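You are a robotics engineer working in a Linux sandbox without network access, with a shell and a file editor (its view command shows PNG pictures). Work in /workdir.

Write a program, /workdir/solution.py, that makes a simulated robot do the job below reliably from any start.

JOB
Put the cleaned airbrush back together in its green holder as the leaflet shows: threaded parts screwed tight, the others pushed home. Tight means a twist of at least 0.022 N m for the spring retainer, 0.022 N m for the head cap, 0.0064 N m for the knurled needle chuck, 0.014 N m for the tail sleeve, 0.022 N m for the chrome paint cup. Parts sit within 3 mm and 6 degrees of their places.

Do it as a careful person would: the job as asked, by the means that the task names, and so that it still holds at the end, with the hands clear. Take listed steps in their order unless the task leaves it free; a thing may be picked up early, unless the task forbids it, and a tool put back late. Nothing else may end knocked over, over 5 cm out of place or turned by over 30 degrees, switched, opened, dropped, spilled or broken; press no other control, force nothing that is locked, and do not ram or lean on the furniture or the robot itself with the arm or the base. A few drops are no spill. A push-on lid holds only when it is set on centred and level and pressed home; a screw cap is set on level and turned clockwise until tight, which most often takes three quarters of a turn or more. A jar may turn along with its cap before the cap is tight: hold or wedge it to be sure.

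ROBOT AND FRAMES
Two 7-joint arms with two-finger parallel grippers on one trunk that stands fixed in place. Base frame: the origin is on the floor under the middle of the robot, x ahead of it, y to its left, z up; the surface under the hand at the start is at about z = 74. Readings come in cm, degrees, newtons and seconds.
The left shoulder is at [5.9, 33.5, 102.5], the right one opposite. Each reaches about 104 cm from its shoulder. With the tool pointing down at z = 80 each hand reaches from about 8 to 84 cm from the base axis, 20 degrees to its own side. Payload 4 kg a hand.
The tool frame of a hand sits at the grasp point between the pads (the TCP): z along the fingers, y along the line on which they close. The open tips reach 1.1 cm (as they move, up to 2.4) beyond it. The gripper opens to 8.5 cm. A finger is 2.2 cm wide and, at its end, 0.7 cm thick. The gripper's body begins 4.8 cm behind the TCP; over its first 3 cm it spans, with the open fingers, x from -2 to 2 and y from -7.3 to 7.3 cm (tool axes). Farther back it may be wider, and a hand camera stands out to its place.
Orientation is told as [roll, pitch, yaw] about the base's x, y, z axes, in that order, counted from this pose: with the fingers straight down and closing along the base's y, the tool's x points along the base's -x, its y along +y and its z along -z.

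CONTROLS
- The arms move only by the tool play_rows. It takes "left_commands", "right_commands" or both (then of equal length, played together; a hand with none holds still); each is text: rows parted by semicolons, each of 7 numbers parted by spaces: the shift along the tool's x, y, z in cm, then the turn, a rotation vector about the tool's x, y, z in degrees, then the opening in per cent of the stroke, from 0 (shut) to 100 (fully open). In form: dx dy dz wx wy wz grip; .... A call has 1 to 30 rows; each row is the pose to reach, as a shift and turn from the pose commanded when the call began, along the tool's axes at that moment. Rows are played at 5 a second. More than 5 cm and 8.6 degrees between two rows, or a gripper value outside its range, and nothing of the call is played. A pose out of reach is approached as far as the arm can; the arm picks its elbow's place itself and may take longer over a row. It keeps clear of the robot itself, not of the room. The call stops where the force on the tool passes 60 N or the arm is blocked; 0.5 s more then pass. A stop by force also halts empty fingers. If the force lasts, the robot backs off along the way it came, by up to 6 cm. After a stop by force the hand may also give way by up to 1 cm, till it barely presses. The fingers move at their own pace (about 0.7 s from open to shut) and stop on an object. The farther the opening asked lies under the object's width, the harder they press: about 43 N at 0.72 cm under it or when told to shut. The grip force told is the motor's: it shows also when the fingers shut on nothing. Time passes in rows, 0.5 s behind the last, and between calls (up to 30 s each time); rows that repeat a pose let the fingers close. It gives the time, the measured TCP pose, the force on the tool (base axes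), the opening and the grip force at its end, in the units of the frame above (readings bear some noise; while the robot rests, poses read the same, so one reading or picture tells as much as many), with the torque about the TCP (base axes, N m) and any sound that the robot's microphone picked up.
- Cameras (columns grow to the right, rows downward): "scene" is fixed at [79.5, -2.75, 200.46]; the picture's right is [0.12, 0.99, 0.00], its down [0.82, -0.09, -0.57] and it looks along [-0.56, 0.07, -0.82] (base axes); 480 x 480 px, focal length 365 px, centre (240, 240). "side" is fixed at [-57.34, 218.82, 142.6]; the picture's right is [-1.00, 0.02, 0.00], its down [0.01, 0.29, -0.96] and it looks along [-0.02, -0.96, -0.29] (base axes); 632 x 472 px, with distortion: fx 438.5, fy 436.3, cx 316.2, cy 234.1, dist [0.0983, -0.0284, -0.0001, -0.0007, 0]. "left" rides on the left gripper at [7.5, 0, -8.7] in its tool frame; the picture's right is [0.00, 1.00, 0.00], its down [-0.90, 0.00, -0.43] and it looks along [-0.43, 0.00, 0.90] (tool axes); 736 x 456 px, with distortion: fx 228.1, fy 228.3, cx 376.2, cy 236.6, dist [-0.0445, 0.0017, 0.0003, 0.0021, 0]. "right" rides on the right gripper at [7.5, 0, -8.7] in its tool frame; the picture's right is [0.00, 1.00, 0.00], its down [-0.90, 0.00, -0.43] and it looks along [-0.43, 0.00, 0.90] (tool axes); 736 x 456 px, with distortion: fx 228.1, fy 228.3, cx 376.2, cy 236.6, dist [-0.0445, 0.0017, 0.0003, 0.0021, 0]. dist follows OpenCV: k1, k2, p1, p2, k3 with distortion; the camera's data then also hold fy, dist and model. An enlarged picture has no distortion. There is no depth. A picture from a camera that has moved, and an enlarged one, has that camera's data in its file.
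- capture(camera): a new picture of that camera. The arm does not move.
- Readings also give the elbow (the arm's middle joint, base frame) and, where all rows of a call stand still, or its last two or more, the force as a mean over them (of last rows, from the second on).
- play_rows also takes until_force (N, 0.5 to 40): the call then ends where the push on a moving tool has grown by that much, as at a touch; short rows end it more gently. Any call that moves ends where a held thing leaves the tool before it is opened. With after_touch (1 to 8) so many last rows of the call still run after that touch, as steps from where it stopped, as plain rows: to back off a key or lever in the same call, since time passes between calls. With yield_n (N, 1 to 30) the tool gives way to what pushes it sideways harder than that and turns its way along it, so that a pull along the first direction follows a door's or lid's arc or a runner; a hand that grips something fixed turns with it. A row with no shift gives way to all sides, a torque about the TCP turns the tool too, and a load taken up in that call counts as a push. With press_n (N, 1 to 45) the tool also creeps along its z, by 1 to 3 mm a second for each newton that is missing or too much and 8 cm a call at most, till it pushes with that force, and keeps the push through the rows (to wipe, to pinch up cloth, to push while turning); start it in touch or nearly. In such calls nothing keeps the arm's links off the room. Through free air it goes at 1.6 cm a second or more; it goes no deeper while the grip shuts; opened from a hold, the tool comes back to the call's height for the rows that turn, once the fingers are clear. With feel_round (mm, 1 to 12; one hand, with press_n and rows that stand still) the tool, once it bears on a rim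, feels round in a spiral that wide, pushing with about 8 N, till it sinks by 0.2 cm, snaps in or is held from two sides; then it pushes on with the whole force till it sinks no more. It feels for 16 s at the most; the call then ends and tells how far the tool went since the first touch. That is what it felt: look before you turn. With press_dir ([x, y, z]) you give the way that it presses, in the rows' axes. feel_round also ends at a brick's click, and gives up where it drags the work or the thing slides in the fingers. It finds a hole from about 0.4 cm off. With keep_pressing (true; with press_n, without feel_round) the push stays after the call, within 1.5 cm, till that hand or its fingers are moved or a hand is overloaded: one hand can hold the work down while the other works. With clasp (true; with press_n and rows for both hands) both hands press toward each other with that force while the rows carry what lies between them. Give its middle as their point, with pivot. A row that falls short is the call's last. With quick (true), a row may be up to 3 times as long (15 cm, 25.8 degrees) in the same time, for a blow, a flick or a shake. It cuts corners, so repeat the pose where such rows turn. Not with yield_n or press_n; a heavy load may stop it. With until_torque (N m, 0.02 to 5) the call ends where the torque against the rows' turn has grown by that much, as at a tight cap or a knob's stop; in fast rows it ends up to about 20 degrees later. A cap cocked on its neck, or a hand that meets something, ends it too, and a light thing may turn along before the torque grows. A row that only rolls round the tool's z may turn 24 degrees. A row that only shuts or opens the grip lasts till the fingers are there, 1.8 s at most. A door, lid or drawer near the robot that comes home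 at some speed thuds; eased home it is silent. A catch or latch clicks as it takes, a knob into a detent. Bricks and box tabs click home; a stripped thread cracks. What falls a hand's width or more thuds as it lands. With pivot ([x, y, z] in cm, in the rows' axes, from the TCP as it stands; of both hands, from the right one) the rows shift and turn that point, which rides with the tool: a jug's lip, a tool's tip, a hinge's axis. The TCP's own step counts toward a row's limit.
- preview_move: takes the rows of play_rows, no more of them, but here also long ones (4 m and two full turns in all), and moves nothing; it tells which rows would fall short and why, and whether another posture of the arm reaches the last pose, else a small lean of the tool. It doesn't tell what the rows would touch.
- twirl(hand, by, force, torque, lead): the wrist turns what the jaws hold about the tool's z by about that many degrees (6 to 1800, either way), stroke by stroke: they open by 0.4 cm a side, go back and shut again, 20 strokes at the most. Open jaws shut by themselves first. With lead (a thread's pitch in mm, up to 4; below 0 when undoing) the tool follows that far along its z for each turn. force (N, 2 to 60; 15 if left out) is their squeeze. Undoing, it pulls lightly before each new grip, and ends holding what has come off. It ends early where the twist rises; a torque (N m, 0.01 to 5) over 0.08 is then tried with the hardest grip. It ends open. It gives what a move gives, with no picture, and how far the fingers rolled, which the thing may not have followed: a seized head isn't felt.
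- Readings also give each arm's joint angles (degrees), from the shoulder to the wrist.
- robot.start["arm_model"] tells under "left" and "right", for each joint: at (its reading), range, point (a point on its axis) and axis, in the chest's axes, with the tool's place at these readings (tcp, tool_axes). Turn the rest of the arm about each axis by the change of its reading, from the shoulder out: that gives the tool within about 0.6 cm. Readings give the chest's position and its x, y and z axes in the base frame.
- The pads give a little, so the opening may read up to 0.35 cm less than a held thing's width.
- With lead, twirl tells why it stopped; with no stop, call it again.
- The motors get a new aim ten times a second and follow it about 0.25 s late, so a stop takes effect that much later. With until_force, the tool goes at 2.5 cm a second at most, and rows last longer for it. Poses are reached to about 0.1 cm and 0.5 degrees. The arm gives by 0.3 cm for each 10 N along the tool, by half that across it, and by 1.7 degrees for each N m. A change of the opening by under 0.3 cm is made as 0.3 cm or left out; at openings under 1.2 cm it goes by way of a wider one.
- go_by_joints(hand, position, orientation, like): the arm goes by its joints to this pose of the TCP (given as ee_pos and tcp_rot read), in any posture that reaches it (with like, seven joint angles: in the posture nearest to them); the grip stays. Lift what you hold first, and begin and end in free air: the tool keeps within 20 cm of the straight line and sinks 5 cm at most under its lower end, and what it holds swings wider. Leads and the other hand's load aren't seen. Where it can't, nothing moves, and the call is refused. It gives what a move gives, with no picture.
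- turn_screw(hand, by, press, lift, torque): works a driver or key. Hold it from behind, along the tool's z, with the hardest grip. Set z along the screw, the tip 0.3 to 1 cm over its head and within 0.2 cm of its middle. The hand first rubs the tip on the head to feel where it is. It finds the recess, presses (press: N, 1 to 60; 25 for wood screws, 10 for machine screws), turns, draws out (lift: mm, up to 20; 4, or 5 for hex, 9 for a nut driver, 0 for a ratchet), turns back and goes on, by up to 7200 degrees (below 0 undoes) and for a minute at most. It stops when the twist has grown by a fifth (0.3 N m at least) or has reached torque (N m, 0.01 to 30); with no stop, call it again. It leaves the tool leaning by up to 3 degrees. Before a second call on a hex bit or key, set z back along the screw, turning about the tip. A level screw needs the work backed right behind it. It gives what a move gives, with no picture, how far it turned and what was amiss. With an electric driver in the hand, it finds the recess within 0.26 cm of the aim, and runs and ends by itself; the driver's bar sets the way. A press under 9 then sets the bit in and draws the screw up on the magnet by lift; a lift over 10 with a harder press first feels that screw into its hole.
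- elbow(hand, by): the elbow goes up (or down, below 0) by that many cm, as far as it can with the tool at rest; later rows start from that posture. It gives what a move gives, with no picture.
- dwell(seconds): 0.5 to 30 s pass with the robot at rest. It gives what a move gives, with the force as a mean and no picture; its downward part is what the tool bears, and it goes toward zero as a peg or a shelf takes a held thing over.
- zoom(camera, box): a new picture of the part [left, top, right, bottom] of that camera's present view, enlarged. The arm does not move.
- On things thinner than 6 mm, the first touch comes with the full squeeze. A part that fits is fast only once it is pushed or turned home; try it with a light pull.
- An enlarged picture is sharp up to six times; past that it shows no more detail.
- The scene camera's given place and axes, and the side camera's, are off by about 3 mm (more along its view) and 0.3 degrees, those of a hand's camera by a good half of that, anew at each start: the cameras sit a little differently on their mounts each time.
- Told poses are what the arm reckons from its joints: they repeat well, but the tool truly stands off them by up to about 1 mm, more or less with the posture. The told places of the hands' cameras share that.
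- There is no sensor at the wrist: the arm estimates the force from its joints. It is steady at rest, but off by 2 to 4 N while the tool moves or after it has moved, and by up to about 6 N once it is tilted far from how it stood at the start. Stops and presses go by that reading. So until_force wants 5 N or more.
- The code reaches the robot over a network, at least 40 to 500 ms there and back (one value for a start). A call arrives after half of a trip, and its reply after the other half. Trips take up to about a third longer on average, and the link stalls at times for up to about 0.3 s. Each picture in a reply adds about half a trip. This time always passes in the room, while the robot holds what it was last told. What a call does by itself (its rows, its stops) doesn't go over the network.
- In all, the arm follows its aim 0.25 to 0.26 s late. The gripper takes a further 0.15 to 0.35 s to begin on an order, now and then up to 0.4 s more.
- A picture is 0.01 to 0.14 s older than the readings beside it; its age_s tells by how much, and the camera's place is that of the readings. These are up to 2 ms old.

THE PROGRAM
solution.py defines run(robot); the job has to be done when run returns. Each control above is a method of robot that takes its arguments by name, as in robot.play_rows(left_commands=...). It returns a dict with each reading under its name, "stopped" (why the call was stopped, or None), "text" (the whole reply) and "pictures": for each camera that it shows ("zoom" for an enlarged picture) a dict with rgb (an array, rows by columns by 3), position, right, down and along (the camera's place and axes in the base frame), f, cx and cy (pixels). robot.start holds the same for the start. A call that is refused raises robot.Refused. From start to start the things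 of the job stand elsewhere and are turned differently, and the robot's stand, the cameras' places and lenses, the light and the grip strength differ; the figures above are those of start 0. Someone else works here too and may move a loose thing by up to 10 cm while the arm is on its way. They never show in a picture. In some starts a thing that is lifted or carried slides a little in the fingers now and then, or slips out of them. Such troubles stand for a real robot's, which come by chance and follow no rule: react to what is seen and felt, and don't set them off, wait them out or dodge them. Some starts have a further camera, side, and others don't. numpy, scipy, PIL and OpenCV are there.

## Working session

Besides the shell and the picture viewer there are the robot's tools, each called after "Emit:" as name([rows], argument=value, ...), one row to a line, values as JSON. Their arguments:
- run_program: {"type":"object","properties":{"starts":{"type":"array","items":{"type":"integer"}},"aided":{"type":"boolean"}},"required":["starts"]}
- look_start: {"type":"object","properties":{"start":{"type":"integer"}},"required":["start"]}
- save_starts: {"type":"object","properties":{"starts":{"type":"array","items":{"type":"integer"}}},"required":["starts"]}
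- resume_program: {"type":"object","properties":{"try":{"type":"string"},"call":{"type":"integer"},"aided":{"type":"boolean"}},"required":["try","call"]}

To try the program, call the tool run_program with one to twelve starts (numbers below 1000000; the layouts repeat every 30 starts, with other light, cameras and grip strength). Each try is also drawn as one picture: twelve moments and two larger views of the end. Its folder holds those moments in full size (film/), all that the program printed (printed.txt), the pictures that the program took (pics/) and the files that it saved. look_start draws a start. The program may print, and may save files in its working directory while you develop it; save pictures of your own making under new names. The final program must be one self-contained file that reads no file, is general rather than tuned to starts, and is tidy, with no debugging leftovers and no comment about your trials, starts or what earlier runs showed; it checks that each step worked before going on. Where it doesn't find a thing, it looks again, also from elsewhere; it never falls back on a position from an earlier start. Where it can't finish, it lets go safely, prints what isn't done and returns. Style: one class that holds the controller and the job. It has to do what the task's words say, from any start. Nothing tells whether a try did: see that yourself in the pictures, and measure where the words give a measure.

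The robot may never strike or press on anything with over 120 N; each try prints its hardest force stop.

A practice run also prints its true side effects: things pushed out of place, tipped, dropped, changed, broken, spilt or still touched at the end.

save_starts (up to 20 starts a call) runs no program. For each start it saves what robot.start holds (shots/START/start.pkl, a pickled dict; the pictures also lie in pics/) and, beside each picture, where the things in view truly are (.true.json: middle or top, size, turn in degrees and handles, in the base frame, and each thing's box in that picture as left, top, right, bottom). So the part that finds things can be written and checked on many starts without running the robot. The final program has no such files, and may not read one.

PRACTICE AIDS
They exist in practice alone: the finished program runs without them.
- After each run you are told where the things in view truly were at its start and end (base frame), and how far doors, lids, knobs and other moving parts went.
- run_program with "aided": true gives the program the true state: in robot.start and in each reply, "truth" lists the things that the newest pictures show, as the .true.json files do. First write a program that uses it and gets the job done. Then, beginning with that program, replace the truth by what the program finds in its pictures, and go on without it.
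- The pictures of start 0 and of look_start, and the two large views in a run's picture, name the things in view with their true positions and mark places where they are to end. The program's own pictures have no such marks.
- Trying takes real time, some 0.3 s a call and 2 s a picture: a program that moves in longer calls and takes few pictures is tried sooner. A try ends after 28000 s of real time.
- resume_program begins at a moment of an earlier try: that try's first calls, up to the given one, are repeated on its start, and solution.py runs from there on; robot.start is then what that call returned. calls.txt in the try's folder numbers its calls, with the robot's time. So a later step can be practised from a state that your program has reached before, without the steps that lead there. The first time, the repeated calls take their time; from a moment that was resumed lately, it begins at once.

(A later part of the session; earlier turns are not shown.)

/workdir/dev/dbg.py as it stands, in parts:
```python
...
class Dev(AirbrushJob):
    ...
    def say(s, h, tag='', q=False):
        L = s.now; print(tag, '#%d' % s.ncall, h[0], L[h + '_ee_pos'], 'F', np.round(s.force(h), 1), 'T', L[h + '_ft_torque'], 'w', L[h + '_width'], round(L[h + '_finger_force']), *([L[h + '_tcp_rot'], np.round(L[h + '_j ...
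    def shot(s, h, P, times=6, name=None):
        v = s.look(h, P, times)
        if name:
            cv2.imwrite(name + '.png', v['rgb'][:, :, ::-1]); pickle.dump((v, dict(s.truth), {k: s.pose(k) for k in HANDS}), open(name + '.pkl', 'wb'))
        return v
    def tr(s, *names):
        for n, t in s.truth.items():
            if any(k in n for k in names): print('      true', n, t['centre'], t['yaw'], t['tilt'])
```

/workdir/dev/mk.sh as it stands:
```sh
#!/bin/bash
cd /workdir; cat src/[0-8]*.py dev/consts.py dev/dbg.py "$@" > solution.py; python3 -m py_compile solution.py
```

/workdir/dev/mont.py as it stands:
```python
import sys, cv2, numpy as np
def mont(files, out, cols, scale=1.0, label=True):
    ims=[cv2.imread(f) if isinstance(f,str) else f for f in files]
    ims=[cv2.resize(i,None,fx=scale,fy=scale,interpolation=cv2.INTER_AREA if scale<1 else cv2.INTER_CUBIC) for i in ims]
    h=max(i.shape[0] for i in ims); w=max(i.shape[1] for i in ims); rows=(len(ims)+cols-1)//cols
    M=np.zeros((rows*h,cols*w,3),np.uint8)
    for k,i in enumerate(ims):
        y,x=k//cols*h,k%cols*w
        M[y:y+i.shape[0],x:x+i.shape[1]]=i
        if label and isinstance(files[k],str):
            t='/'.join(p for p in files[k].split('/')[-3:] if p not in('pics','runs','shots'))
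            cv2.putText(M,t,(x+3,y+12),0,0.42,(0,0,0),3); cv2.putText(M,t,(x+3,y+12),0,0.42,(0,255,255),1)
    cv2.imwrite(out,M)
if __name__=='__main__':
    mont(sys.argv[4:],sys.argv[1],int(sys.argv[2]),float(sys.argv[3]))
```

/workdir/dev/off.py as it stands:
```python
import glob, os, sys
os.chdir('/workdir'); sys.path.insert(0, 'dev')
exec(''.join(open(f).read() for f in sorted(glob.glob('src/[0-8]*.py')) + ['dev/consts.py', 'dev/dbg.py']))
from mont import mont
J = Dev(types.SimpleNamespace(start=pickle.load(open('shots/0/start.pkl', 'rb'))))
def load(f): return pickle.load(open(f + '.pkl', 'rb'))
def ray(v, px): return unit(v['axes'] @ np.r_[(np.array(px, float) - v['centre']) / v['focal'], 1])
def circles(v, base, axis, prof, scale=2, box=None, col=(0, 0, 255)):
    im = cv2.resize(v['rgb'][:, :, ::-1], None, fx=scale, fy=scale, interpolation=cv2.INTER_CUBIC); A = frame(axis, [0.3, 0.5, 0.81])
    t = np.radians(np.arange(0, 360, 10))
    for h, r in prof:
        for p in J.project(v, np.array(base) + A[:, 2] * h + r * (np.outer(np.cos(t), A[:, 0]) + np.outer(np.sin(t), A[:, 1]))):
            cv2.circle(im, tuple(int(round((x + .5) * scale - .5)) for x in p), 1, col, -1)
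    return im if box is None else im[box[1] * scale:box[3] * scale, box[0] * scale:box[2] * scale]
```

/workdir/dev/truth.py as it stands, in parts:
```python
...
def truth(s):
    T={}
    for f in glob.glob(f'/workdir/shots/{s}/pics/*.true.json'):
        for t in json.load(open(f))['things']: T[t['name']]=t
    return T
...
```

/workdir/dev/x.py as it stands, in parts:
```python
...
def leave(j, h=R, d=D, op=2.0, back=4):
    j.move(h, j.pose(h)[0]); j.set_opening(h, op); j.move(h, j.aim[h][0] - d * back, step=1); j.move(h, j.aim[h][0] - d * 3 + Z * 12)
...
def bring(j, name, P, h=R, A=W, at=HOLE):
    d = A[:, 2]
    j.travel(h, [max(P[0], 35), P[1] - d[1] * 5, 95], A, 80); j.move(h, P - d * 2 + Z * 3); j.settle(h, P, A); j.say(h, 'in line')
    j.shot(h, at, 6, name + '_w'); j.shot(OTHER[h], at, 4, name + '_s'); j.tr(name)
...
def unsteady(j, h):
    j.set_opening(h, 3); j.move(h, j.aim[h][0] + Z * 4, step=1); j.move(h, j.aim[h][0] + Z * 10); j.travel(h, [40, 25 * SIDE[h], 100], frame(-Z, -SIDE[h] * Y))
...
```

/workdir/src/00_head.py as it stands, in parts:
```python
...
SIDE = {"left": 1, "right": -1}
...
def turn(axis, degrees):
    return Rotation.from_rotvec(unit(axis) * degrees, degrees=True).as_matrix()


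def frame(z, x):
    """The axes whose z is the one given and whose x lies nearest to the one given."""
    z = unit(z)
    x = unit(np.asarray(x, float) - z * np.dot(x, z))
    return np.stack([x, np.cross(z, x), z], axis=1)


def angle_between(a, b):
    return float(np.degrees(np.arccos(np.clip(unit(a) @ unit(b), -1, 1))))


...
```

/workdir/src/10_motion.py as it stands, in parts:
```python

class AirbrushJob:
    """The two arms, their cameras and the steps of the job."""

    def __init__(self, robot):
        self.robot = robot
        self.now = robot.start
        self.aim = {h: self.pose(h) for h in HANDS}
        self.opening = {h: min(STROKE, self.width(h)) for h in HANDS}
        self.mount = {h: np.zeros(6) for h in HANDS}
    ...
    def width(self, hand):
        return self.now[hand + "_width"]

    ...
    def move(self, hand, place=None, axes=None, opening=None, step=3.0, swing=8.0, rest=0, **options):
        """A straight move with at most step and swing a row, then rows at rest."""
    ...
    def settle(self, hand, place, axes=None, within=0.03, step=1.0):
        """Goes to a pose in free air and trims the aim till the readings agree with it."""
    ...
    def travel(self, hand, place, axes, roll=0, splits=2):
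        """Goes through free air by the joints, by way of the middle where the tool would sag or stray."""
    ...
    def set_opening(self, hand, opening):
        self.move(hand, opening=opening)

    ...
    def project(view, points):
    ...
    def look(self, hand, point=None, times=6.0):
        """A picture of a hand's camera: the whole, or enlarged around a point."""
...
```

View /workdir/v/a.png

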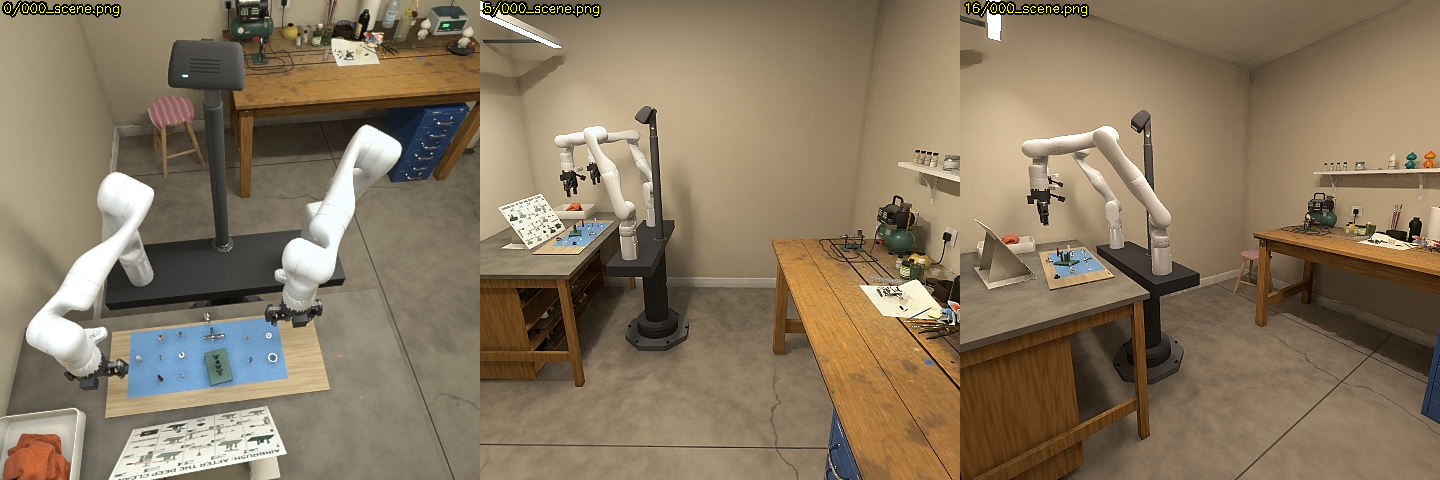

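```bash
cd /workdir; cat > dev/e1.py <<'E'
def run(robot):
    j = Dev(robot); j.opening = {L: 2.0, R: 0}
    leave(j, L, -Y, 2.0, 4)
    j.travel(L, [48, 22, 98], frame(-Z, -Y))
    unsteady(j, R)
    for name, P, h in (('ring1', [35.8, 7, 75.5], L), ('ring2', [44.3, 7, 75.5], L), ('cup', [41.1, 6.9, 76], L), ('trig', [32.3, -23, 76], R), ('ret', [32.3, -30, 76], R), ('chuck', [39.4, -30, 77], R), ('tail', [46.3, -30, 78], R), ('needle', [39.4, -36.9, 80], R), ('lid', [53.3, -14.4, 75.8], R)):
        P = np.array(P); s = SIDE[h]
        A = frame([0.5, 0, -0.866], X) if name not in 'needle' else frame([0.5, 0, -0.866], X)
        A = frame([0.0, -s * 0.5, -0.866], Y * s)
        at = np.r_[P[:2] - A[:2, 2] * 6, 90 if name != 'needle' else 92]
        j.travel(h, at, A, splits=1); j.shot(h, P, 6, name)
    j.travel(R, [40, -20, 100], frame(-Z, Y))
E
dev/mk.sh dev/x.py dev/e1.py; tail -1 runs/040_start7/calls.txt
```

```text
641 1327.4 s zoom
```

Emit:
resume_program(try="runs/040_start7", call=641, aided=true)

```text
start 7: the program ran to its end; ended at 1400 s after 31 calls; force stops 0; side effects: none; picture: runs/041_start7/film.png
truly, at the start (base frame, cm): airbrush holder middle [43.0, -11.5, 78.5], turned -90.0 degrees; bare airbrush barrel middle [32.7, -11.8, 75.5], turned 0.0 degrees; return spring middle [46.5, -23.0, 77.0], turned -90.0 degrees; trigger button middle [32.5, -23.0, 77.1], turned -90.0 degrees; needle tube middle [39.5, -23.0, 77.1], turned -90.0 degrees; spring retainer middle [32.5, -30.0, 76.9], turned -90.0 degrees; brass nozzle middle [36.0, 0.0, 77.3], turned -90.0 degrees; head cap middle [44.0, 0.0, 77.2], turned -90.0 degrees; long needle middle [39.5, -36.9, 80.8], turned -90.0 degrees; knurled needle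 chuck middle [39.5, -30.0, 77.1], turned -90.0 degrees; tail sleeve middle [46.5, -30.0, 77.7], turned -90.0 degrees; chrome paint cup middle [41.3, 6.8, 76.0], turned 75.0 degrees; paint cup lid middle [53.5, -14.4, 75.8], turned -143.0 degrees; airbrush board middle [42.0, -11.5, 76.7], turned -90.0 degrees; airbrush leaflet middle [70.2, -2.8, 87.3], turned -98.0 degrees; orange t-shirt middle [67.3, -65.2, 77.6], its own corners (two of the hem, then the upper outer ends) [[67.8, -73.1, 74.5], [66.9, -65.9, 74.5], [77.1, -60.2, 74.5], [59.6, -70.7, 74.5]], the middle of its top edge [69.6, -56.8, 74.9], 21% lying open
truly, at the end (base frame, cm): airbrush holder middle [32.8, -9.9, 78.5], turned -91.0 degrees; bare airbrush barrel middle [32.8, -9.4, 80.6], turned 91.0 degrees; trigger button middle [32.8, -9.9, 83.3], turned -91.0 degrees; spring retainer middle [32.8, -13.1, 82.1], turned -4.0 degrees; brass nozzle middle [32.8, -4.9, 82.0], turned 179.0 degrees; head cap middle [32.8, -4.7, 82.0], turned 0.0 degrees; long needle middle [39.3, -36.9, 80.8], turned -90.0 degrees; knurled needle chuck middle [39.4, -30.0, 77.1], turned -90.0 degrees; tail sleeve middle [46.3, -30.0, 77.7], turned -90.0 degrees; chrome paint cup middle [41.1, 6.9, 76.1], turned 79.0 degrees; paint cup lid middle [53.3, -14.4, 75.8], turned -143.0 degrees; airbrush board middle [41.8, -11.5, 76.7], turned -90.0 degrees; airbrush leaflet middle [70.2, -2.8, 87.3], turned -98.0 degrees
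```

```bash
cd /workdir; python3 - <<'E'
import cv2,sys,glob
sys.path.insert(0,'dev')
from mont import mont
ims=[cv2.imread(f'runs/041_start7/{n}.png')[60:400,200:540] for n in 'ring1 ring2 cup trig ret chuck tail lid'.split()]
mont(ims,'v/a.png',4,1)
E
```

```text
(no output)
```

View /workdir/v/a.png

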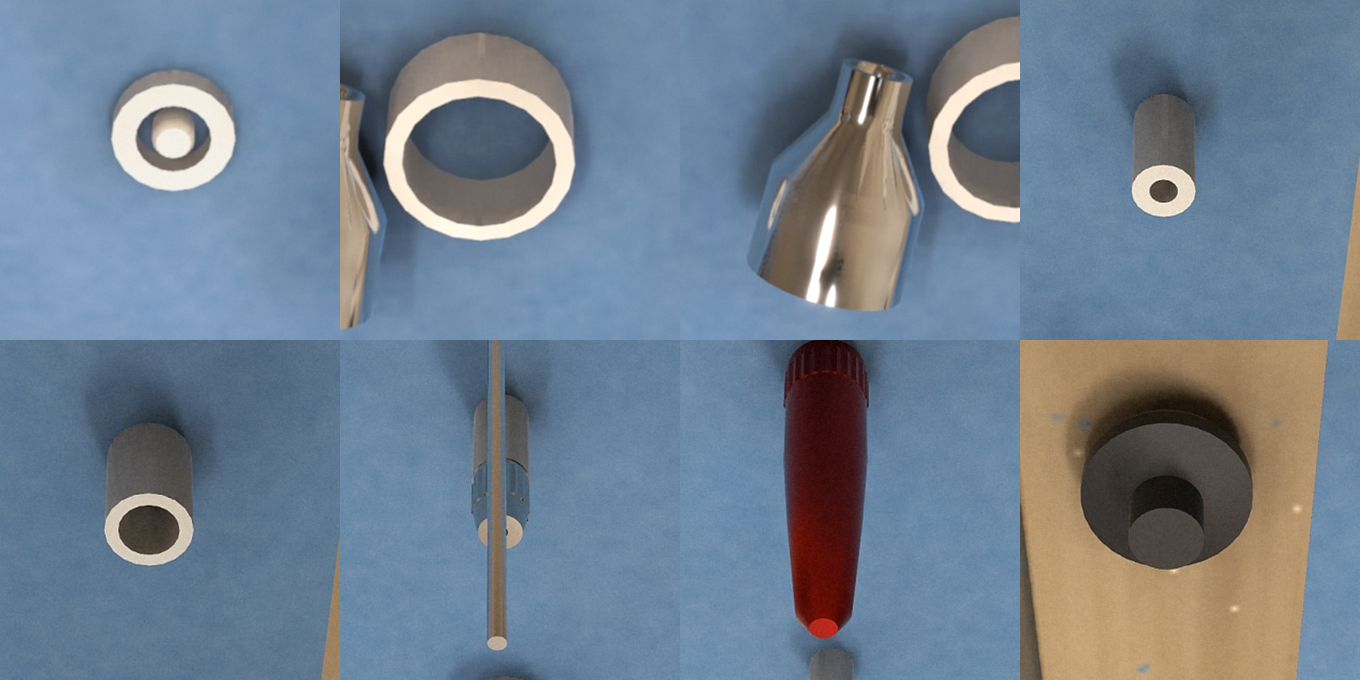

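```bash
cd /workdir; cat > /tmp/m.py <<'E'
exec(open('dev/off.py').read())
def plane(v,px,z): r=ray(v,px); return v['place']+r*(z-v['place'][2])/r[2]
def stand(n, ox, oy, top_c, top_w, foot_edge, inner=None):
    v=load(f'runs/041_start7/{n}')[0]; o=np.array([200-ox,60-oy])
    best=None
    for z in np.arange(75,78,0.02):
        c=plane(v,np.array(top_c)+o,z); r=np.linalg.norm(plane(v,np.array(top_c)+o+[top_w/2,0],z)-c)
        e=plane(v,np.array(foot_edge)+o,74.9); err=abs(np.linalg.norm((e-c)[:2])-r)
        if np.dot((e-c)[:2],v['place'][:2]-c[:2])>0 and (best is None or err<best[0]): best=(err,c,r)
    print(n,best, None if inner is None else best[2]*inner/top_w)
stand('ring1',0,0,(173,137),125,(173,69),72)
stand('ring2',340,0,(480,160),192,(482,32),155)
stand('trig',1020,0,(1163,191),64,(1163,93),28)
stand('ret',0,340,(149,529),89,(149,422),60)
v=load('runs/041_start7/cup')[0]; o=np.array([200-680,60])
for p in ((843,60),(910,77),(835,118),(903,135),(765,182),(922,215),(748,262),(905,305)): print(p, plane(v,np.array(p)+o,76.05))
v=load('runs/041_start7/lid')[0]; o=np.array([200-1020,60-340])
for p,z in (((1081,495),75.6),((1252,495),75.6),((1129,537),76.7),((1204,537),76.7)): print(p, plane(v,np.array(p)+o,z))
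v,T,_=load('runs/041_start7/lid'); print([(t['name'],t['size'],t['tilt'],t['foot_top_z']) for t in T.values()])
E
python3 /tmp/m.py; python3 - <<'E'
import cv2,sys,glob
sys.path.insert(0,'/workdir/dev')
from mont import mont
import os; os.chdir('/workdir')
ims=[cv2.imread(f'runs/004_start0/panel_{k:02d}.png')[120:340,230:510] for k in (10,11,12,13,14)]
mont(ims,'v/a.png',3,1.7)
E
```

```text
ring1 (np.float64(0.004341026355287214), array([35.85,  7.55, 75.22]), np.float64(1.012921767391823)) 0.5834429380176901
ring2 (np.float64(0.004621864934571285), array([43.83,  7.57, 75.96]), np.float64(1.5108123446748478)) 1.2196662157531324
trig (np.float64(0.00247666039862271), array([ 32.71, -23.05,  76.7 ]), np.float64(0.5046996433496943)) 0.22080609396549125
ret (np.float64(0.00438922038017997), array([ 32.65, -30.07,  76.66]), np.float64(0.7040526734242113)) 0.4746422517466593
(843, 60) [40.99  9.01 76.05]
(910, 77) [41.99  8.73 76.05]
(835, 118) [40.86  8.02 76.05]
(903, 135) [41.92  7.71 76.05]
(765, 182) [39.71  6.82 76.05]
(922, 215) [42.29  6.15 76.05]
(748, 262) [39.33  5.14 76.05]
(905, 305) [42.07  4.16 76.05]
(1081, 495) [ 55.11 -14.46  75.6 ]
(1252, 495) [ 52.31 -14.46  75.6 ]
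(1129, 537) [ 54.29 -14.5   76.7 ]
(1204, 537) [ 53.11 -14.5   76.7 ]Traceback (most recent call last):
  File "/tmp/m.py", line 19, in <module>
    v,T,_=load('runs/041_start7/lid'); print([(t['name'],t['size'],t['tilt'],t['foot_top_z']) for t in T.values()])
                                                         ~^^^^^^^^
KeyError: 'size'
```

View /workdir/v/a.png

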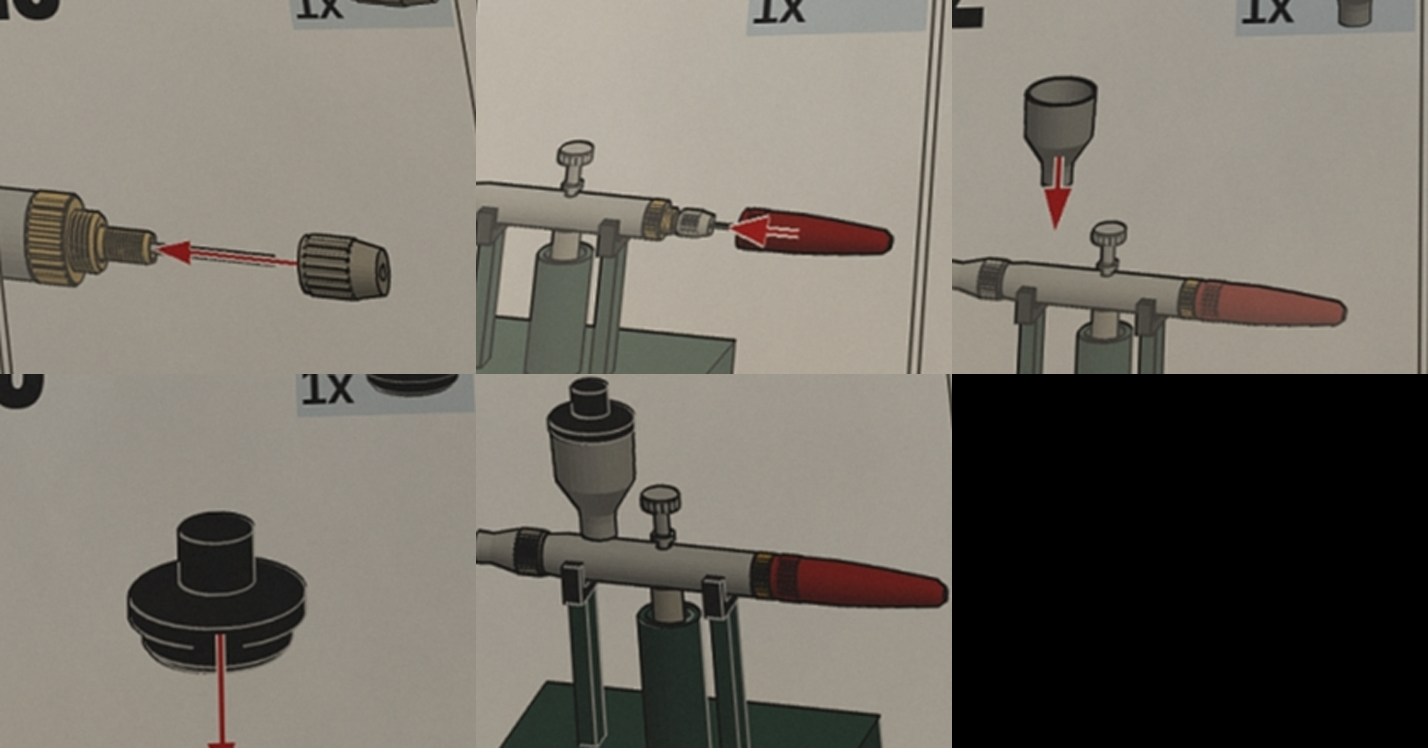

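```bash
cd /workdir; tail -1 runs/041_start7/calls.txt; cat >> dev/x.py <<'E'
WR = frame(Y, Z)
def steady2(j, h, S):
    P = np.array([S[0], S[1] + 0.5, 83.9])
    j.travel(h, [*P[:2], 97], frame(-Z, -SIDE[h] * Y)); j.move(h, P + Z * 4, opening=3); j.settle(h, P); j.set_opening(h, 0); j.say(h, 'steady', 1)
E
cat > dev/e1.py <<'E'
def run(robot):
    j = Dev(robot); j.opening = {L: 2.0, R: 3}
    j.travel(L, [45, 30, 100], frame(-Z, -Y))
    j.travel(R, [32.8, -9.6, 95], frame(-Z, Y)); j.move(R, [32.8, -9.6, 86], opening=3.5)
    j.settle(R, [32.8, -9.6, 81.1]); j.set_opening(R, 0); j.say(R, 'column')
    j.move(R, [32.8, -9.6, 83], step=0.5, rest=2); j.say(R, 'lifted'); j.move(R, [30.8, -9.6, 83], step=1); j.move(R, [30.8, 1.3, 83], step=1.0); j.move(R, [30.8, 1.3, 81.0], step=0.2, rest=2); j.say(R, 'down'); j.set_opening(R, 3.5); j.move(R, [30.8, 1.3, 98])
    j.shot(R, [30.8, 1, 82], 4, 'moved'); j.tr('holder', 'barrel')
    j.travel(R, [39.3, -36.9, 98], frame(-Z, Y))
    S = np.array(j.truth['airbrush holder']['centre']); steady2(j, L, S)
    j.move(R, [39.3, -36.9, 92], opening=1.5); j.settle(R, [39.3, -36.9, 84.5]); j.shot(R, [39.3, -36.9, 83], 6, 'n_pick'); j.set_opening(R, 0); j.say(R, 'gripped'); j.shot(R, [39.3, -36.9, 81], 6, 'n_grip')
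    j.move(R, [39.3, -36.9, 91], step=0.5, rest=2); j.say(R, 'lifted'); j.shot(R, [39.3, -36.9, 83], 6, 'n_held'); j.move(R, [39.3, -36.9, 104]); j.tr('long needle')
    END = np.array([S[0], S[1] - 4.75, 82.05])
    bring(j, 'long needle', END - Y * 10.3, R, WR, END); j.say(R, '', 1)
    for a in (45, -45, 0):
        j.settle(R, END - Y * 10.3, turn(Y, a) @ WR); j.shot(R, END, 6, 'w%d' % a); j.shot(L, END, 6, 's%d' % a)
E
dev/mk.sh dev/x.py dev/e1.py
```

```text
672 1399.7 s go_by_joints
```

Emit:
resume_program(try="runs/041_start7", call=672, aided=true)

```text
start 7: the program ran to its end; ended at 1538 s after 81 calls; force stops 0; side effects: ab body is still touched; ab needle is still touched; picture: runs/042_start7/film.png
truly, at the start (base frame, cm): airbrush holder middle [43.0, -11.5, 78.5], turned -90.0 degrees; bare airbrush barrel middle [32.7, -11.8, 75.5], turned 0.0 degrees; return spring middle [46.5, -23.0, 77.0], turned -90.0 degrees; trigger button middle [32.5, -23.0, 77.1], turned -90.0 degrees; needle tube middle [39.5, -23.0, 77.1], turned -90.0 degrees; spring retainer middle [32.5, -30.0, 76.9], turned -90.0 degrees; brass nozzle middle [36.0, 0.0, 77.3], turned -90.0 degrees; head cap middle [44.0, 0.0, 77.2], turned -90.0 degrees; long needle middle [39.5, -36.9, 80.8], turned -90.0 degrees; knurled needle chuck middle [39.5, -30.0, 77.1], turned -90.0 degrees; tail sleeve middle [46.5, -30.0, 77.7], turned -90.0 degrees; chrome paint cup middle [41.3, 6.8, 76.0], turned 75.0 degrees; paint cup lid middle [53.5, -14.4, 75.8], turned -143.0 degrees; airbrush board middle [42.0, -11.5, 76.7], turned -90.0 degrees; airbrush leaflet middle [70.2, -2.8, 87.3], turned -98.0 degrees; orange t-shirt middle [67.3, -65.2,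 77.6], its own corners (two of the hem, then the upper outer ends) [[67.8, -73.1, 74.5], [66.9, -65.9, 74.5], [77.1, -60.2, 74.5], [59.6, -70.7, 74.5]], the middle of its top edge [69.6, -56.8, 74.9], 21% lying open
truly, at the end (base frame, cm): airbrush holder middle [30.5, 1.0, 78.5], turned -90.0 degrees; bare airbrush barrel middle [30.5, 1.4, 80.7], turned 90.0 degrees; trigger button middle [30.5, 1.0, 83.3], turned -91.0 degrees; needle tube middle [30.5, -1.7, 82.1], turned -131.0 degrees; spring retainer middle [30.5, -2.3, 82.1], turned -14.0 degrees; head cap middle [30.5, 6.1, 82.0], turned 2.0 degrees; long needle middle [30.5, -7.0, 82.5], turned 8.0 degrees; knurled needle chuck middle [39.3, -30.0, 77.1], turned -90.0 degrees; tail sleeve middle [46.3, -30.0, 77.7], turned -90.0 degrees; chrome paint cup middle [41.1, 6.9, 76.1], turned 79.0 degrees; paint cup lid middle [53.3, -14.5, 75.8], turned -143.0 degrees; airbrush board middle [41.8, -11.5, 76.7], turned -90.0 degrees; airbrush leaflet middle [70.2, -2.8, 87.3], turned -98.0 degrees
column #12 r [33.07, -9.57, 81.16] F [ 1.1  1.6 -1.4] T [-0.42, -0.38, -0.2] w 1.83 44
lifted #13 r [32.76, -9.58, 83.03] F [ -0.7   0.2 -11.2] T [-0.33, -0.21, -0.2] w 1.83 44
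down #16 r [30.76, 1.38, 81.16] F [-2.9  1.2 -5.7] T [-0.28, -0.56, 0.01] w 1.83 44
      true airbrush holder [30.5, 0.9, 78.5] -90.0 0
      true bare airbrush barrel [30.5, 1.4, 80.6] 94.0 90
steady #31 l [30.46, 1.47, 83.87] F [ 0.  -0.2  0.2] T [0.13, -0.04, -0.23] w 1.27 44 [0.0, 0.0, 89.9] [ 92.  40.  60. 114. 136. -53. -98.]
gripped #41 r [39.39, -36.85, 84.53] F [ 0.3  0.4 -0.6] T [-0.33, -0.38, -0.11] w 0.12 36
lifted #43 r [39.32, -36.83, 91.01] F [-1.   0.9 -0.3] T [-0.44, -0.39, 0.07] w 0.12 36
      true long needle [39.1, -37.1, 96.8] -45.0 1
in line #56 r [30.52, -14.16, 82.05] F [-5.1 -1.5  2.8] T [-0.3, -0.22, -0.83] w 0.12 37
      true long needle [30.5, -7.0, 82.5] 8.0 98
 #58 r [30.52, -14.16, 82.05] F [-5.1 -1.5  2.8] T [-0.3, -0.22, -0.83] w 0.12 37 [-102.9, 90.0, 167.1] [-34.  80.  -8. 127. 117. -70.  20.]
```

```bash
cd /workdir; python3 - <<'E'
import cv2,sys,glob
sys.path.insert(0,'dev')
from mont import mont
ims=[cv2.imread(f'runs/042_start7/{n}.png')[30:430,200:540] for n in 'n_grip w0 w45 w-45 n_held s0 s45 s-45'.split()]
mont(ims,'v/a.png',4,1)
E
```

```text
(no output)
```

View /workdir/v/a.png

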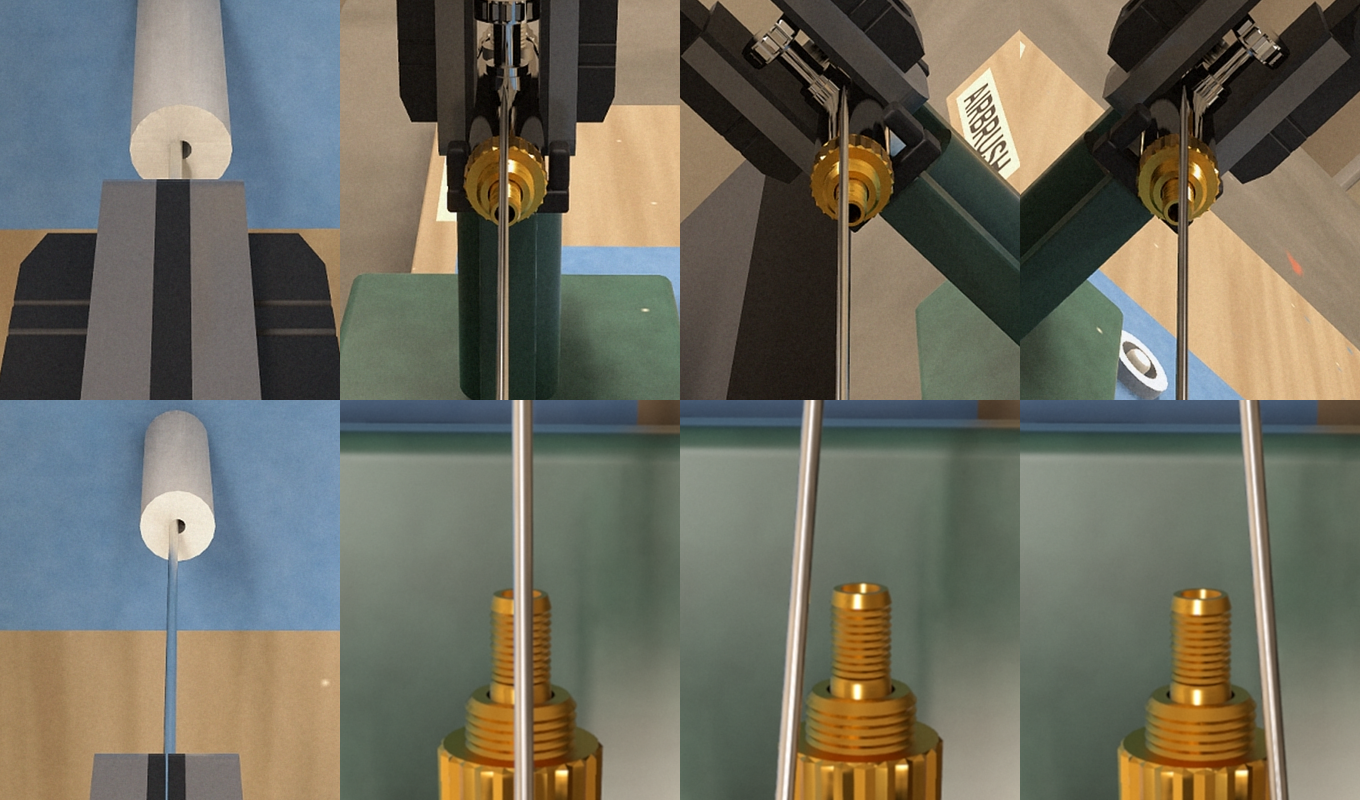

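```bash
cd /workdir; sed -n '704,716p' runs/042_start7/calls.txt | tr '\n' ';'; cat > dev/e1.py <<'E'
def run(robot):
    j = Dev(robot); j.opening = {L: 0, R: 1.5}
    j.say(R, 'start'); j.look(R); j.tr('long needle')
    j.set_opening(R, 0); j.say(R, 'gripped'); j.move(R, rest=3); j.say(R, 'rest'); j.look(R); j.tr('long needle')
    for k in range(9):
        j.move(R, j.aim[R][0] + Z * 0.7, step=0.25, rest=2); j.say(R, 'up'); j.shot(R, [39.3, -36.9, 80], 6, 'u%d' % k); j.tr('long needle')
    j.move(R, j.aim[R][0] + Z * 10); j.look(R); j.say(R); j.tr('long needle')
    j.move(R, rest=20); j.look(R); j.tr('long needle')
    j.travel(R, [35, -22, 98], WR, 60); j.look(R); j.say(R); j.tr('long needle')
    j.move(R, rest=20); j.look(R); j.tr('long needle')
E
dev/mk.sh dev/x.py dev/e1.py
```

```text
704 1464.5 s play_rows;705 1467.3 s play_rows;706 1468.7 s play_rows;707 1470.0 s play_rows;708 1471.4 s play_rows;709 1472.8 s play_rows;710 1474.2 s play_rows;711 1475.6 s play_rows;712 1475.8 s zoom;713 1477.4 s play_rows;714 1477.7 s zoom;715 1481.8 s play_rows;716 1482.1 s zoom;
```

Emit:
resume_program(try="runs/042_start7", call=712, aided=true)

```text
start 7: the program ran to its end; ended at 1523 s after 32 calls; force stops 0; side effects: ab body is still touched; ab trigger is still touched; ab needle is still touched; picture: runs/043_start7/film.png
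truly, at the start (base frame, cm): airbrush holder middle [43.0, -11.5, 78.5], turned -90.0 degrees; bare airbrush barrel middle [32.7, -11.8, 75.5], turned 0.0 degrees; return spring middle [46.5, -23.0, 77.0], turned -90.0 degrees; trigger button middle [32.5, -23.0, 77.1], turned -90.0 degrees; needle tube middle [39.5, -23.0, 77.1], turned -90.0 degrees; spring retainer middle [32.5, -30.0, 76.9], turned -90.0 degrees; brass nozzle middle [36.0, 0.0, 77.3], turned -90.0 degrees; head cap middle [44.0, 0.0, 77.2], turned -90.0 degrees; long needle middle [39.5, -36.9, 80.8], turned -90.0 degrees; knurled needle chuck middle [39.5, -30.0, 77.1], turned -90.0 degrees; tail sleeve middle [46.5, -30.0, 77.7], turned -90.0 degrees; chrome paint cup middle [41.3, 6.8, 76.0], turned 75.0 degrees; paint cup lid middle [53.5, -14.4, 75.8], turned -143.0 degrees; airbrush board middle [42.0, -11.5, 76.7], turned -90.0 degrees; airbrush leaflet middle [70.2, -2.8, 87.3], turned -98.0 degrees; orange t-shirt middle [67.3, -65.2, 77.6], its own corners (two of the hem, then the upper outer ends) [[67.8, -73.1, 74.5], [66.9, -65.9, 74.5], [77.1, -60.2, 74.5], [59.6, -70.7, 74.5]], the middle of its top edge [69.6, -56.8, 74.9], 21% lying open
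truly, at the end (base frame, cm): airbrush holder middle [30.4, 0.9, 78.5], turned -90.0 degrees; bare airbrush barrel middle [30.5, 1.4, 80.6], turned 18.0 degrees; trigger button middle [30.5, 1.0, 83.3], turned -91.0 degrees; head cap middle [30.5, 6.1, 82.0], turned 1.0 degrees; long needle middle [34.9, -18.2, 97.9], turned -177.0 degrees; tail sleeve middle [46.3, -30.0, 77.7], turned -90.0 degrees; chrome paint cup middle [41.1, 6.9, 76.1], turned 79.0 degrees; paint cup lid middle [53.3, -14.5, 75.8], turned -143.0 degrees; airbrush board middle [41.8, -11.5, 76.7], turned -90.0 degrees; airbrush leaflet middle [70.2, -2.8, 87.3], turned -98.0 degrees
start #0 r [39.28, -36.88, 84.53] F [-1.3  0.6  0.6] T [-0.56, -0.27, 0.02] w 1.52 0
      true long needle [39.3, -36.9, 80.8] -90.0 1
gripped #2 r [39.39, -36.91, 84.55] F [0.1 0.7 0.1] T [-0.59, -0.45, -0.02] w 0.12 36
rest #3 r [39.39, -36.91, 84.56] F [ 1.2  0.8 -0.3] T [-0.62, -0.42, -0.02] w 0.12 36
      true long needle [39.3, -37.0, 80.9] -98.0 1
up #5 r [39.4, -36.88, 85.17] F [ 1.7  1.1 -1.7] T [-0.43, -0.53, 0.01] w 0.12 36
      true long needle [39.2, -37.0, 81.5] -104.0 1
up #7 r [39.38, -36.88, 85.89] F [ 1.4 -0.1 -2.6] T [-0.1, -0.42, 0.01] w 0.12 36
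      true long needle [39.2, -37.0, 82.2] -104.0 1
up #9 r [39.36, -36.88, 86.58] F [ 1.1 -0.  -2.9] T [-0.11, -0.49, -0.07] w 0.12 36
      true long needle [39.2, -37.0, 82.9] -104.0 1
up #11 r [39.32, -36.84, 87.23] F [ 1.2  1.2 -2. ] T [-0.57, -0.61, 0.11] w 0.12 37
      true long needle [39.2, -36.9, 83.5] -104.0 1
up #13 r [39.33, -36.86, 88.02] F [ 1.1 -0.6 -1.1] T [-0.37, -0.46, -0.03] w 0.12 36
      true long needle [39.2, -36.9, 84.3] -104.0 1
up #15 r [39.34, -36.87, 88.7] F [ 0.4  0.6 -0.4] T [-0.49, -0.36, 0.05] w 0.12 36
      true long needle [39.2, -37.0, 85.0] -104.0 1
up #17 r [39.28, -36.86, 89.41] F [-0.6  1.1 -0.4] T [-0.66, -0.38, 0.06] w 0.12 36
      true long needle [39.1, -36.9, 85.7] -104.0 0
up #19 r [39.27, -36.89, 90.07] F [-1.9  1.   0.4] T [-0.43, -0.23, -0.08] w 0.12 36
      true long needle [39.1, -37.0, 86.4] -104.0 0
up #21 r [39.22, -36.88, 90.77] F [-1.2  1.  -1.3] T [-0.32, -0.24, -0.11] w 0.12 36
      true long needle [39.0, -37.0, 87.0] -104.0 0
 #24 r [39.24, -36.89, 100.8] F [-1.5  0.4 -0.6] T [-0.27, -0.34, 0.03] w 0.12 37
      true long needle [39.1, -37.0, 97.0] -104.0 0
      true long needle [39.1, -37.0, 97.0] -104.0 0
 #30 r [35.0, -21.96, 98.02] F [-5.1 -1.6  3.1] T [-0.53, -0.35, -0.81] w 0.12 37
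      true long needle [34.9, -18.2, 97.9] -177.0 89
      true long needle [34.9, -18.2, 97.9] -177.0 89
```

```bash
cd /workdir; cat > src/05_shapes.py <<'E'

# ------------------------------------------------------------------------ shapes
# A model is a list of pieces in a thing's own axes. A turned piece is given by
# its section, as (height, radius) corners; a block by its middle and its size.

def turned(section, at=(0, 0, 0), along=Z, drawn=True):
    section = np.array(section, float)
    low = section[:, 0].min()
    solid = np.zeros((int(np.ptp(section[:, 0]) * 100) + 3, int(section[:, 1].max() * 100) + 3), np.uint8)
    cv2.fillPoly(solid, [np.round((section - [low, 0])[:, ::-1] * 100 + [0, 1]).astype(np.int32)], 1)
    solid = cv2.erode(solid, np.ones((3, 3), np.uint8), borderType=cv2.BORDER_REPLICATE)
    axes = frame(along, X if abs(along[0]) < 0.9 else Y)
    return dict(section=section, solid=solid, low=low, at=np.array(at, float), axes=axes, drawn=drawn)


def block(at, size, drawn=True):
    return dict(half=np.array(size) / 2, at=np.array(at, float), axes=np.eye(3), drawn=drawn)


def placed(model, at, axes=np.eye(3), drawn=True):
    """The model as it stands in a wider frame."""
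    return [dict(piece, at=at + axes @ piece["at"], axes=axes @ piece["axes"], drawn=piece["drawn"] and drawn)
            for piece in model]


def inside(piece, points):
    local = (points - piece["at"]) @ piece["axes"]
    if "half" in piece:
        return np.all(np.abs(local) < piece["half"] - 0.015, axis=-1)
    rows, columns = piece["solid"].shape
    row = np.clip(np.round((local[..., 2] - piece["low"]) * 100 + 1), 0, rows - 1).astype(int)
    column = np.minimum(np.round(np.hypot(local[..., 0], local[..., 1]) * 100), columns - 1).astype(int)
    return piece["solid"][row, column] > 0


def dotted(start, end, spacing):
    count = int(round(np.linalg.norm(end - start) / spacing))
    shares = (np.arange(count)[:, None] + 0.5) / max(count, 1)
    return start + (end - start) * shares, np.tile(end - start, (count, 1))


def piece_edges(piece, eye, spacing):
    """Points on the rims and outlines of a piece, and the ways they run."""
    lines, axes = [], piece["axes"]
    if "half" in piece:
        for k in range(3):
            for signs in ((1, 1, 1), (1, 1, -1), (1, -1, 1), (1, -1, -1)):
                end = piece["half"] * np.roll(signs, k)
                lines.append(dotted(end * np.roll((-1, 1, 1), k), end, spacing))
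    else:
        axes = frame(axes[:, 2], eye - piece["at"] + 1e-4)
        aside, _, above = (eye - piece["at"]) @ axes
        section = piece["section"]
        for (h0, r0), (h1, r1) in zip(section, section[1:]):
            cosine = (r0 + (r1 - r0) / (h1 - h0) * (above - h0)) / aside if h1 > h0 else 1
            for sine in np.sqrt(max(0, 1 - cosine ** 2)) * np.array([-1, 1]) if abs(cosine) < 0.97 else []:
                lines.append(dotted(np.array([r0 * cosine, r0 * sine, h0]), np.array([r1 * cosine, r1 * sine, h1]), spacing))
        for before, (h, r), after in zip(section, section[1:], section[2:]):
            if r > 0 and angle_between(np.array([h, r]) - before, after - [h, r]) > 20:
                t = np.linspace(0, 2 * np.pi, max(8, int(2 * np.pi * r / spacing)), endpoint=False)
                lines.append((np.c_[r * np.cos(t), r * np.sin(t), np.full_like(t, h)], np.c_[-np.sin(t), np.cos(t), 0 * t]))
    points, ways = (np.concatenate(column) for column in zip(*lines))
    return piece["at"] + points @ axes.T, ways @ axes.T / np.linalg.norm(ways, axis=1, keepdims=True)


def visible_edges(model, eye, spacing):
    edges = [piece_edges(piece, eye, spacing) for piece in model if piece["drawn"]]
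    points, ways = (np.concatenate(column) for column in zip(*edges))
    sight = (eye - points) / np.linalg.norm(eye - points, axis=1, keepdims=True)
    probes = points[:, None] + sight[:, None] * np.geomspace(0.04, 7, 36)[:, None]
    seen = ~np.any([inside(piece, probes).any(axis=1) for piece in model], axis=0)
    return points[seen], ways[seen]

E
cat > src/20_vision.py <<'E'

    @staticmethod
    def edge_map(view, blur):
        """How clear an edge is at each pixel, and which way it runs (as a doubled angle)."""
        key = ("edges", blur)
        if key not in view:
            picture = cv2.GaussianBlur(np.sqrt(view["rgb"].astype(np.float32) + 30) * 22, (0, 0), blur)
            gx, gy = (cv2.Sobel(picture, cv2.CV_32F, *order, scale=1 / 8) for order in ((1, 0), (0, 1)))
            xx, xy, yy = (gx * gx).sum(axis=2), (gx * gy).sum(axis=2), (gy * gy).sum(axis=2)
            energy = xx + yy
            floor = 6 * np.quantile(energy[::4, ::4], 0.3) + 0.5 / blur ** 2
            scale = 0.5 * energy + cv2.GaussianBlur(energy, (0, 0), 1.5 * blur) * 0.8 + floor
            view[key] = np.dstack([(xx - yy) / scale, 2 * xy / scale])
        return view[key]

    def drawing(self, view, model, pixels=4.0):
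        """The model's edges that a view should show: points, and their doubled angles in the picture."""
        middle = np.mean([piece["at"] for piece in model if piece["drawn"]], axis=0)
        spacing = pixels * np.linalg.norm(middle - view["place"]) / view["focal"][0]
        points, ways = visible_edges(model, view["place"], spacing)
        spots = self.project(view, points)
        runs = self.project(view, points + 0.01 * ways) - spots
        lengths = np.linalg.norm(runs, axis=1)
        within = np.all((spots > 0) & (spots < view["rgb"].shape[1::-1]), axis=1) & (lengths > 1e-6)
        angles = 2 * np.arctan2(runs[within, 0], -runs[within, 1])
        weights = lengths[within] / max(lengths[within].sum(), 1e-6)
        return points[within], np.c_[np.cos(angles), np.sin(angles)] * weights[:, None]

    def agreement(self, view, spots, angles, blur):
        """How well the picture's edges agree with drawn ones: near 1 at best, about 0 by chance."""
        flat = spots.reshape(-1, max(spots.shape[-2], 1), 2).astype(np.float32)
        if not flat.size:
            return np.zeros(spots.shape[:-2])
        found = np.concatenate([cv2.remap(self.edge_map(view, blur), flat[k:k + 20000], None, cv2.INTER_LINEAR)
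                                for k in range(0, len(flat), 20000)])
        return (found.reshape(len(flat), -1) @ angles.ravel().astype(np.float32)).reshape(spots.shape[:-2])

    def sweep(self, views, model, at, shifts, blur):
        """The model's agreement with the views at each of these small shifts from where it stands."""
        total = np.zeros(len(shifts))
        for view in views:
            points, angles = self.drawing(view, model + view.get("hiding", []), 2.5 * blur)
            moves = (self.project(view, at + shifts) - self.project(view, at)) / blur
            low = np.floor(moves.min(axis=0))
            grid = np.stack(np.meshgrid(*(np.arange(a, b + 2) for a, b in zip(low, moves.max(axis=0)))), axis=-1)
            scores = self.agreement(view, self.project(view, points) + grid[:, :, None] * blur, angles, blur)
            total += ndimage.map_coordinates(scores, (moves - low).T[::-1], order=1)
        return total / len(views)

    def fit(self, views, model, at, axes, shifts, turns=(), blur=2.0):
        """Finds a model near a pose. Gives its place, its axes and how well it agrees with the views.

        shifts are the ways in which it may stand off, each as long as it may be off; turns are
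        rotation vectors in degrees, about its own origin, likewise.
        """
        shifts, turns = np.reshape(shifts, (-1, 3)), np.reshape(turns, (-1, 3))
        pixel = min(np.linalg.norm(at - view["place"]) / view["focal"][0] for view in views)
        size = max(0.5, *(np.linalg.norm(piece["at"]) + np.abs(piece.get("section", piece.get("half"))).max()
                          for piece in model if piece["drawn"]))
        steps = np.r_[pixel / np.linalg.norm(shifts, axis=1), np.degrees(pixel / size) / np.linalg.norm(turns, axis=1)]

        def lattice(ways, steps):
            spans = [np.linspace(-1, 1, 2 * int(np.clip(1 / step, 1, 60)) + 1) for step in steps]
            return np.stack(np.meshgrid(*spans), axis=-1).reshape(-1, len(ways)) @ ways if spans else np.zeros((1, 3))

        options, offsets = [], lattice(shifts, steps[:len(shifts)] * blur * (1 if len(shifts) < 3 else 1.3))
        for rotation in lattice(turns, steps[len(shifts):] * blur * 2.5):
            tried = Rotation.from_rotvec(rotation, degrees=True).as_matrix() @ axes
            scores = self.sweep(views, placed(model, at, tried), at, offsets, blur)
            options.append((scores.max(), at + offsets[scores.argmax()], tried))
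        _, at, axes = max(options, key=lambda option: option[0])
        moves = np.r_[np.c_[shifts, 0 * shifts], np.c_[0 * turns, turns]] * steps[:, None]
        for fine in (blur, blur * 0.55):
            at, axes, score = self.polish(views, model, at, axes, moves * fine, fine)
        return at, axes, score

    def polish(self, views, model, at, axes, moves, blur):
        """Climbs to the best agreement; moves are shifts and turns of about the blur's width."""
        drawings = [self.drawing(view, placed(model, at, axes) + view.get("hiding", []), 2 * blur) for view in views]

        def pose(amounts):
            move = amounts @ moves
            return at + move[:3], Rotation.from_rotvec(move[3:], degrees=True).as_matrix()

        def mismatch(amounts):
            place, rotation = pose(amounts)
            return -np.mean([self.agreement(view, self.project(view, place + (points - at) @ rotation.T), angles, blur)
                             for view, (points, angles) in zip(views, drawings)])

        count = len(moves)
        simplex = np.r_[np.zeros((1, count)), np.eye(count)]
        best = optimize.minimize(mismatch, simplex[0], method="Nelder-Mead",
                                 options=dict(initial_simplex=simplex, xatol=0.05, fatol=1e-4))
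        place, rotation = pose(best.x)
        return place, rotation @ axes, -best.fun
E
python3 - <<'E'
import re
s=open('/workdir/src/00_head.py').read()
i=s.index('class AirbrushJob')
open('/workdir/src/00_head.py','w').write(s[:i].rstrip()+'\n\n')
m=open('/workdir/src/10_motion.py').read()
print(s[i:][:200]); print(m[:200])
E
```

```text
Traceback (most recent call last):
  File "<stdin>", line 3, in <module>
ValueError: substring not found
```

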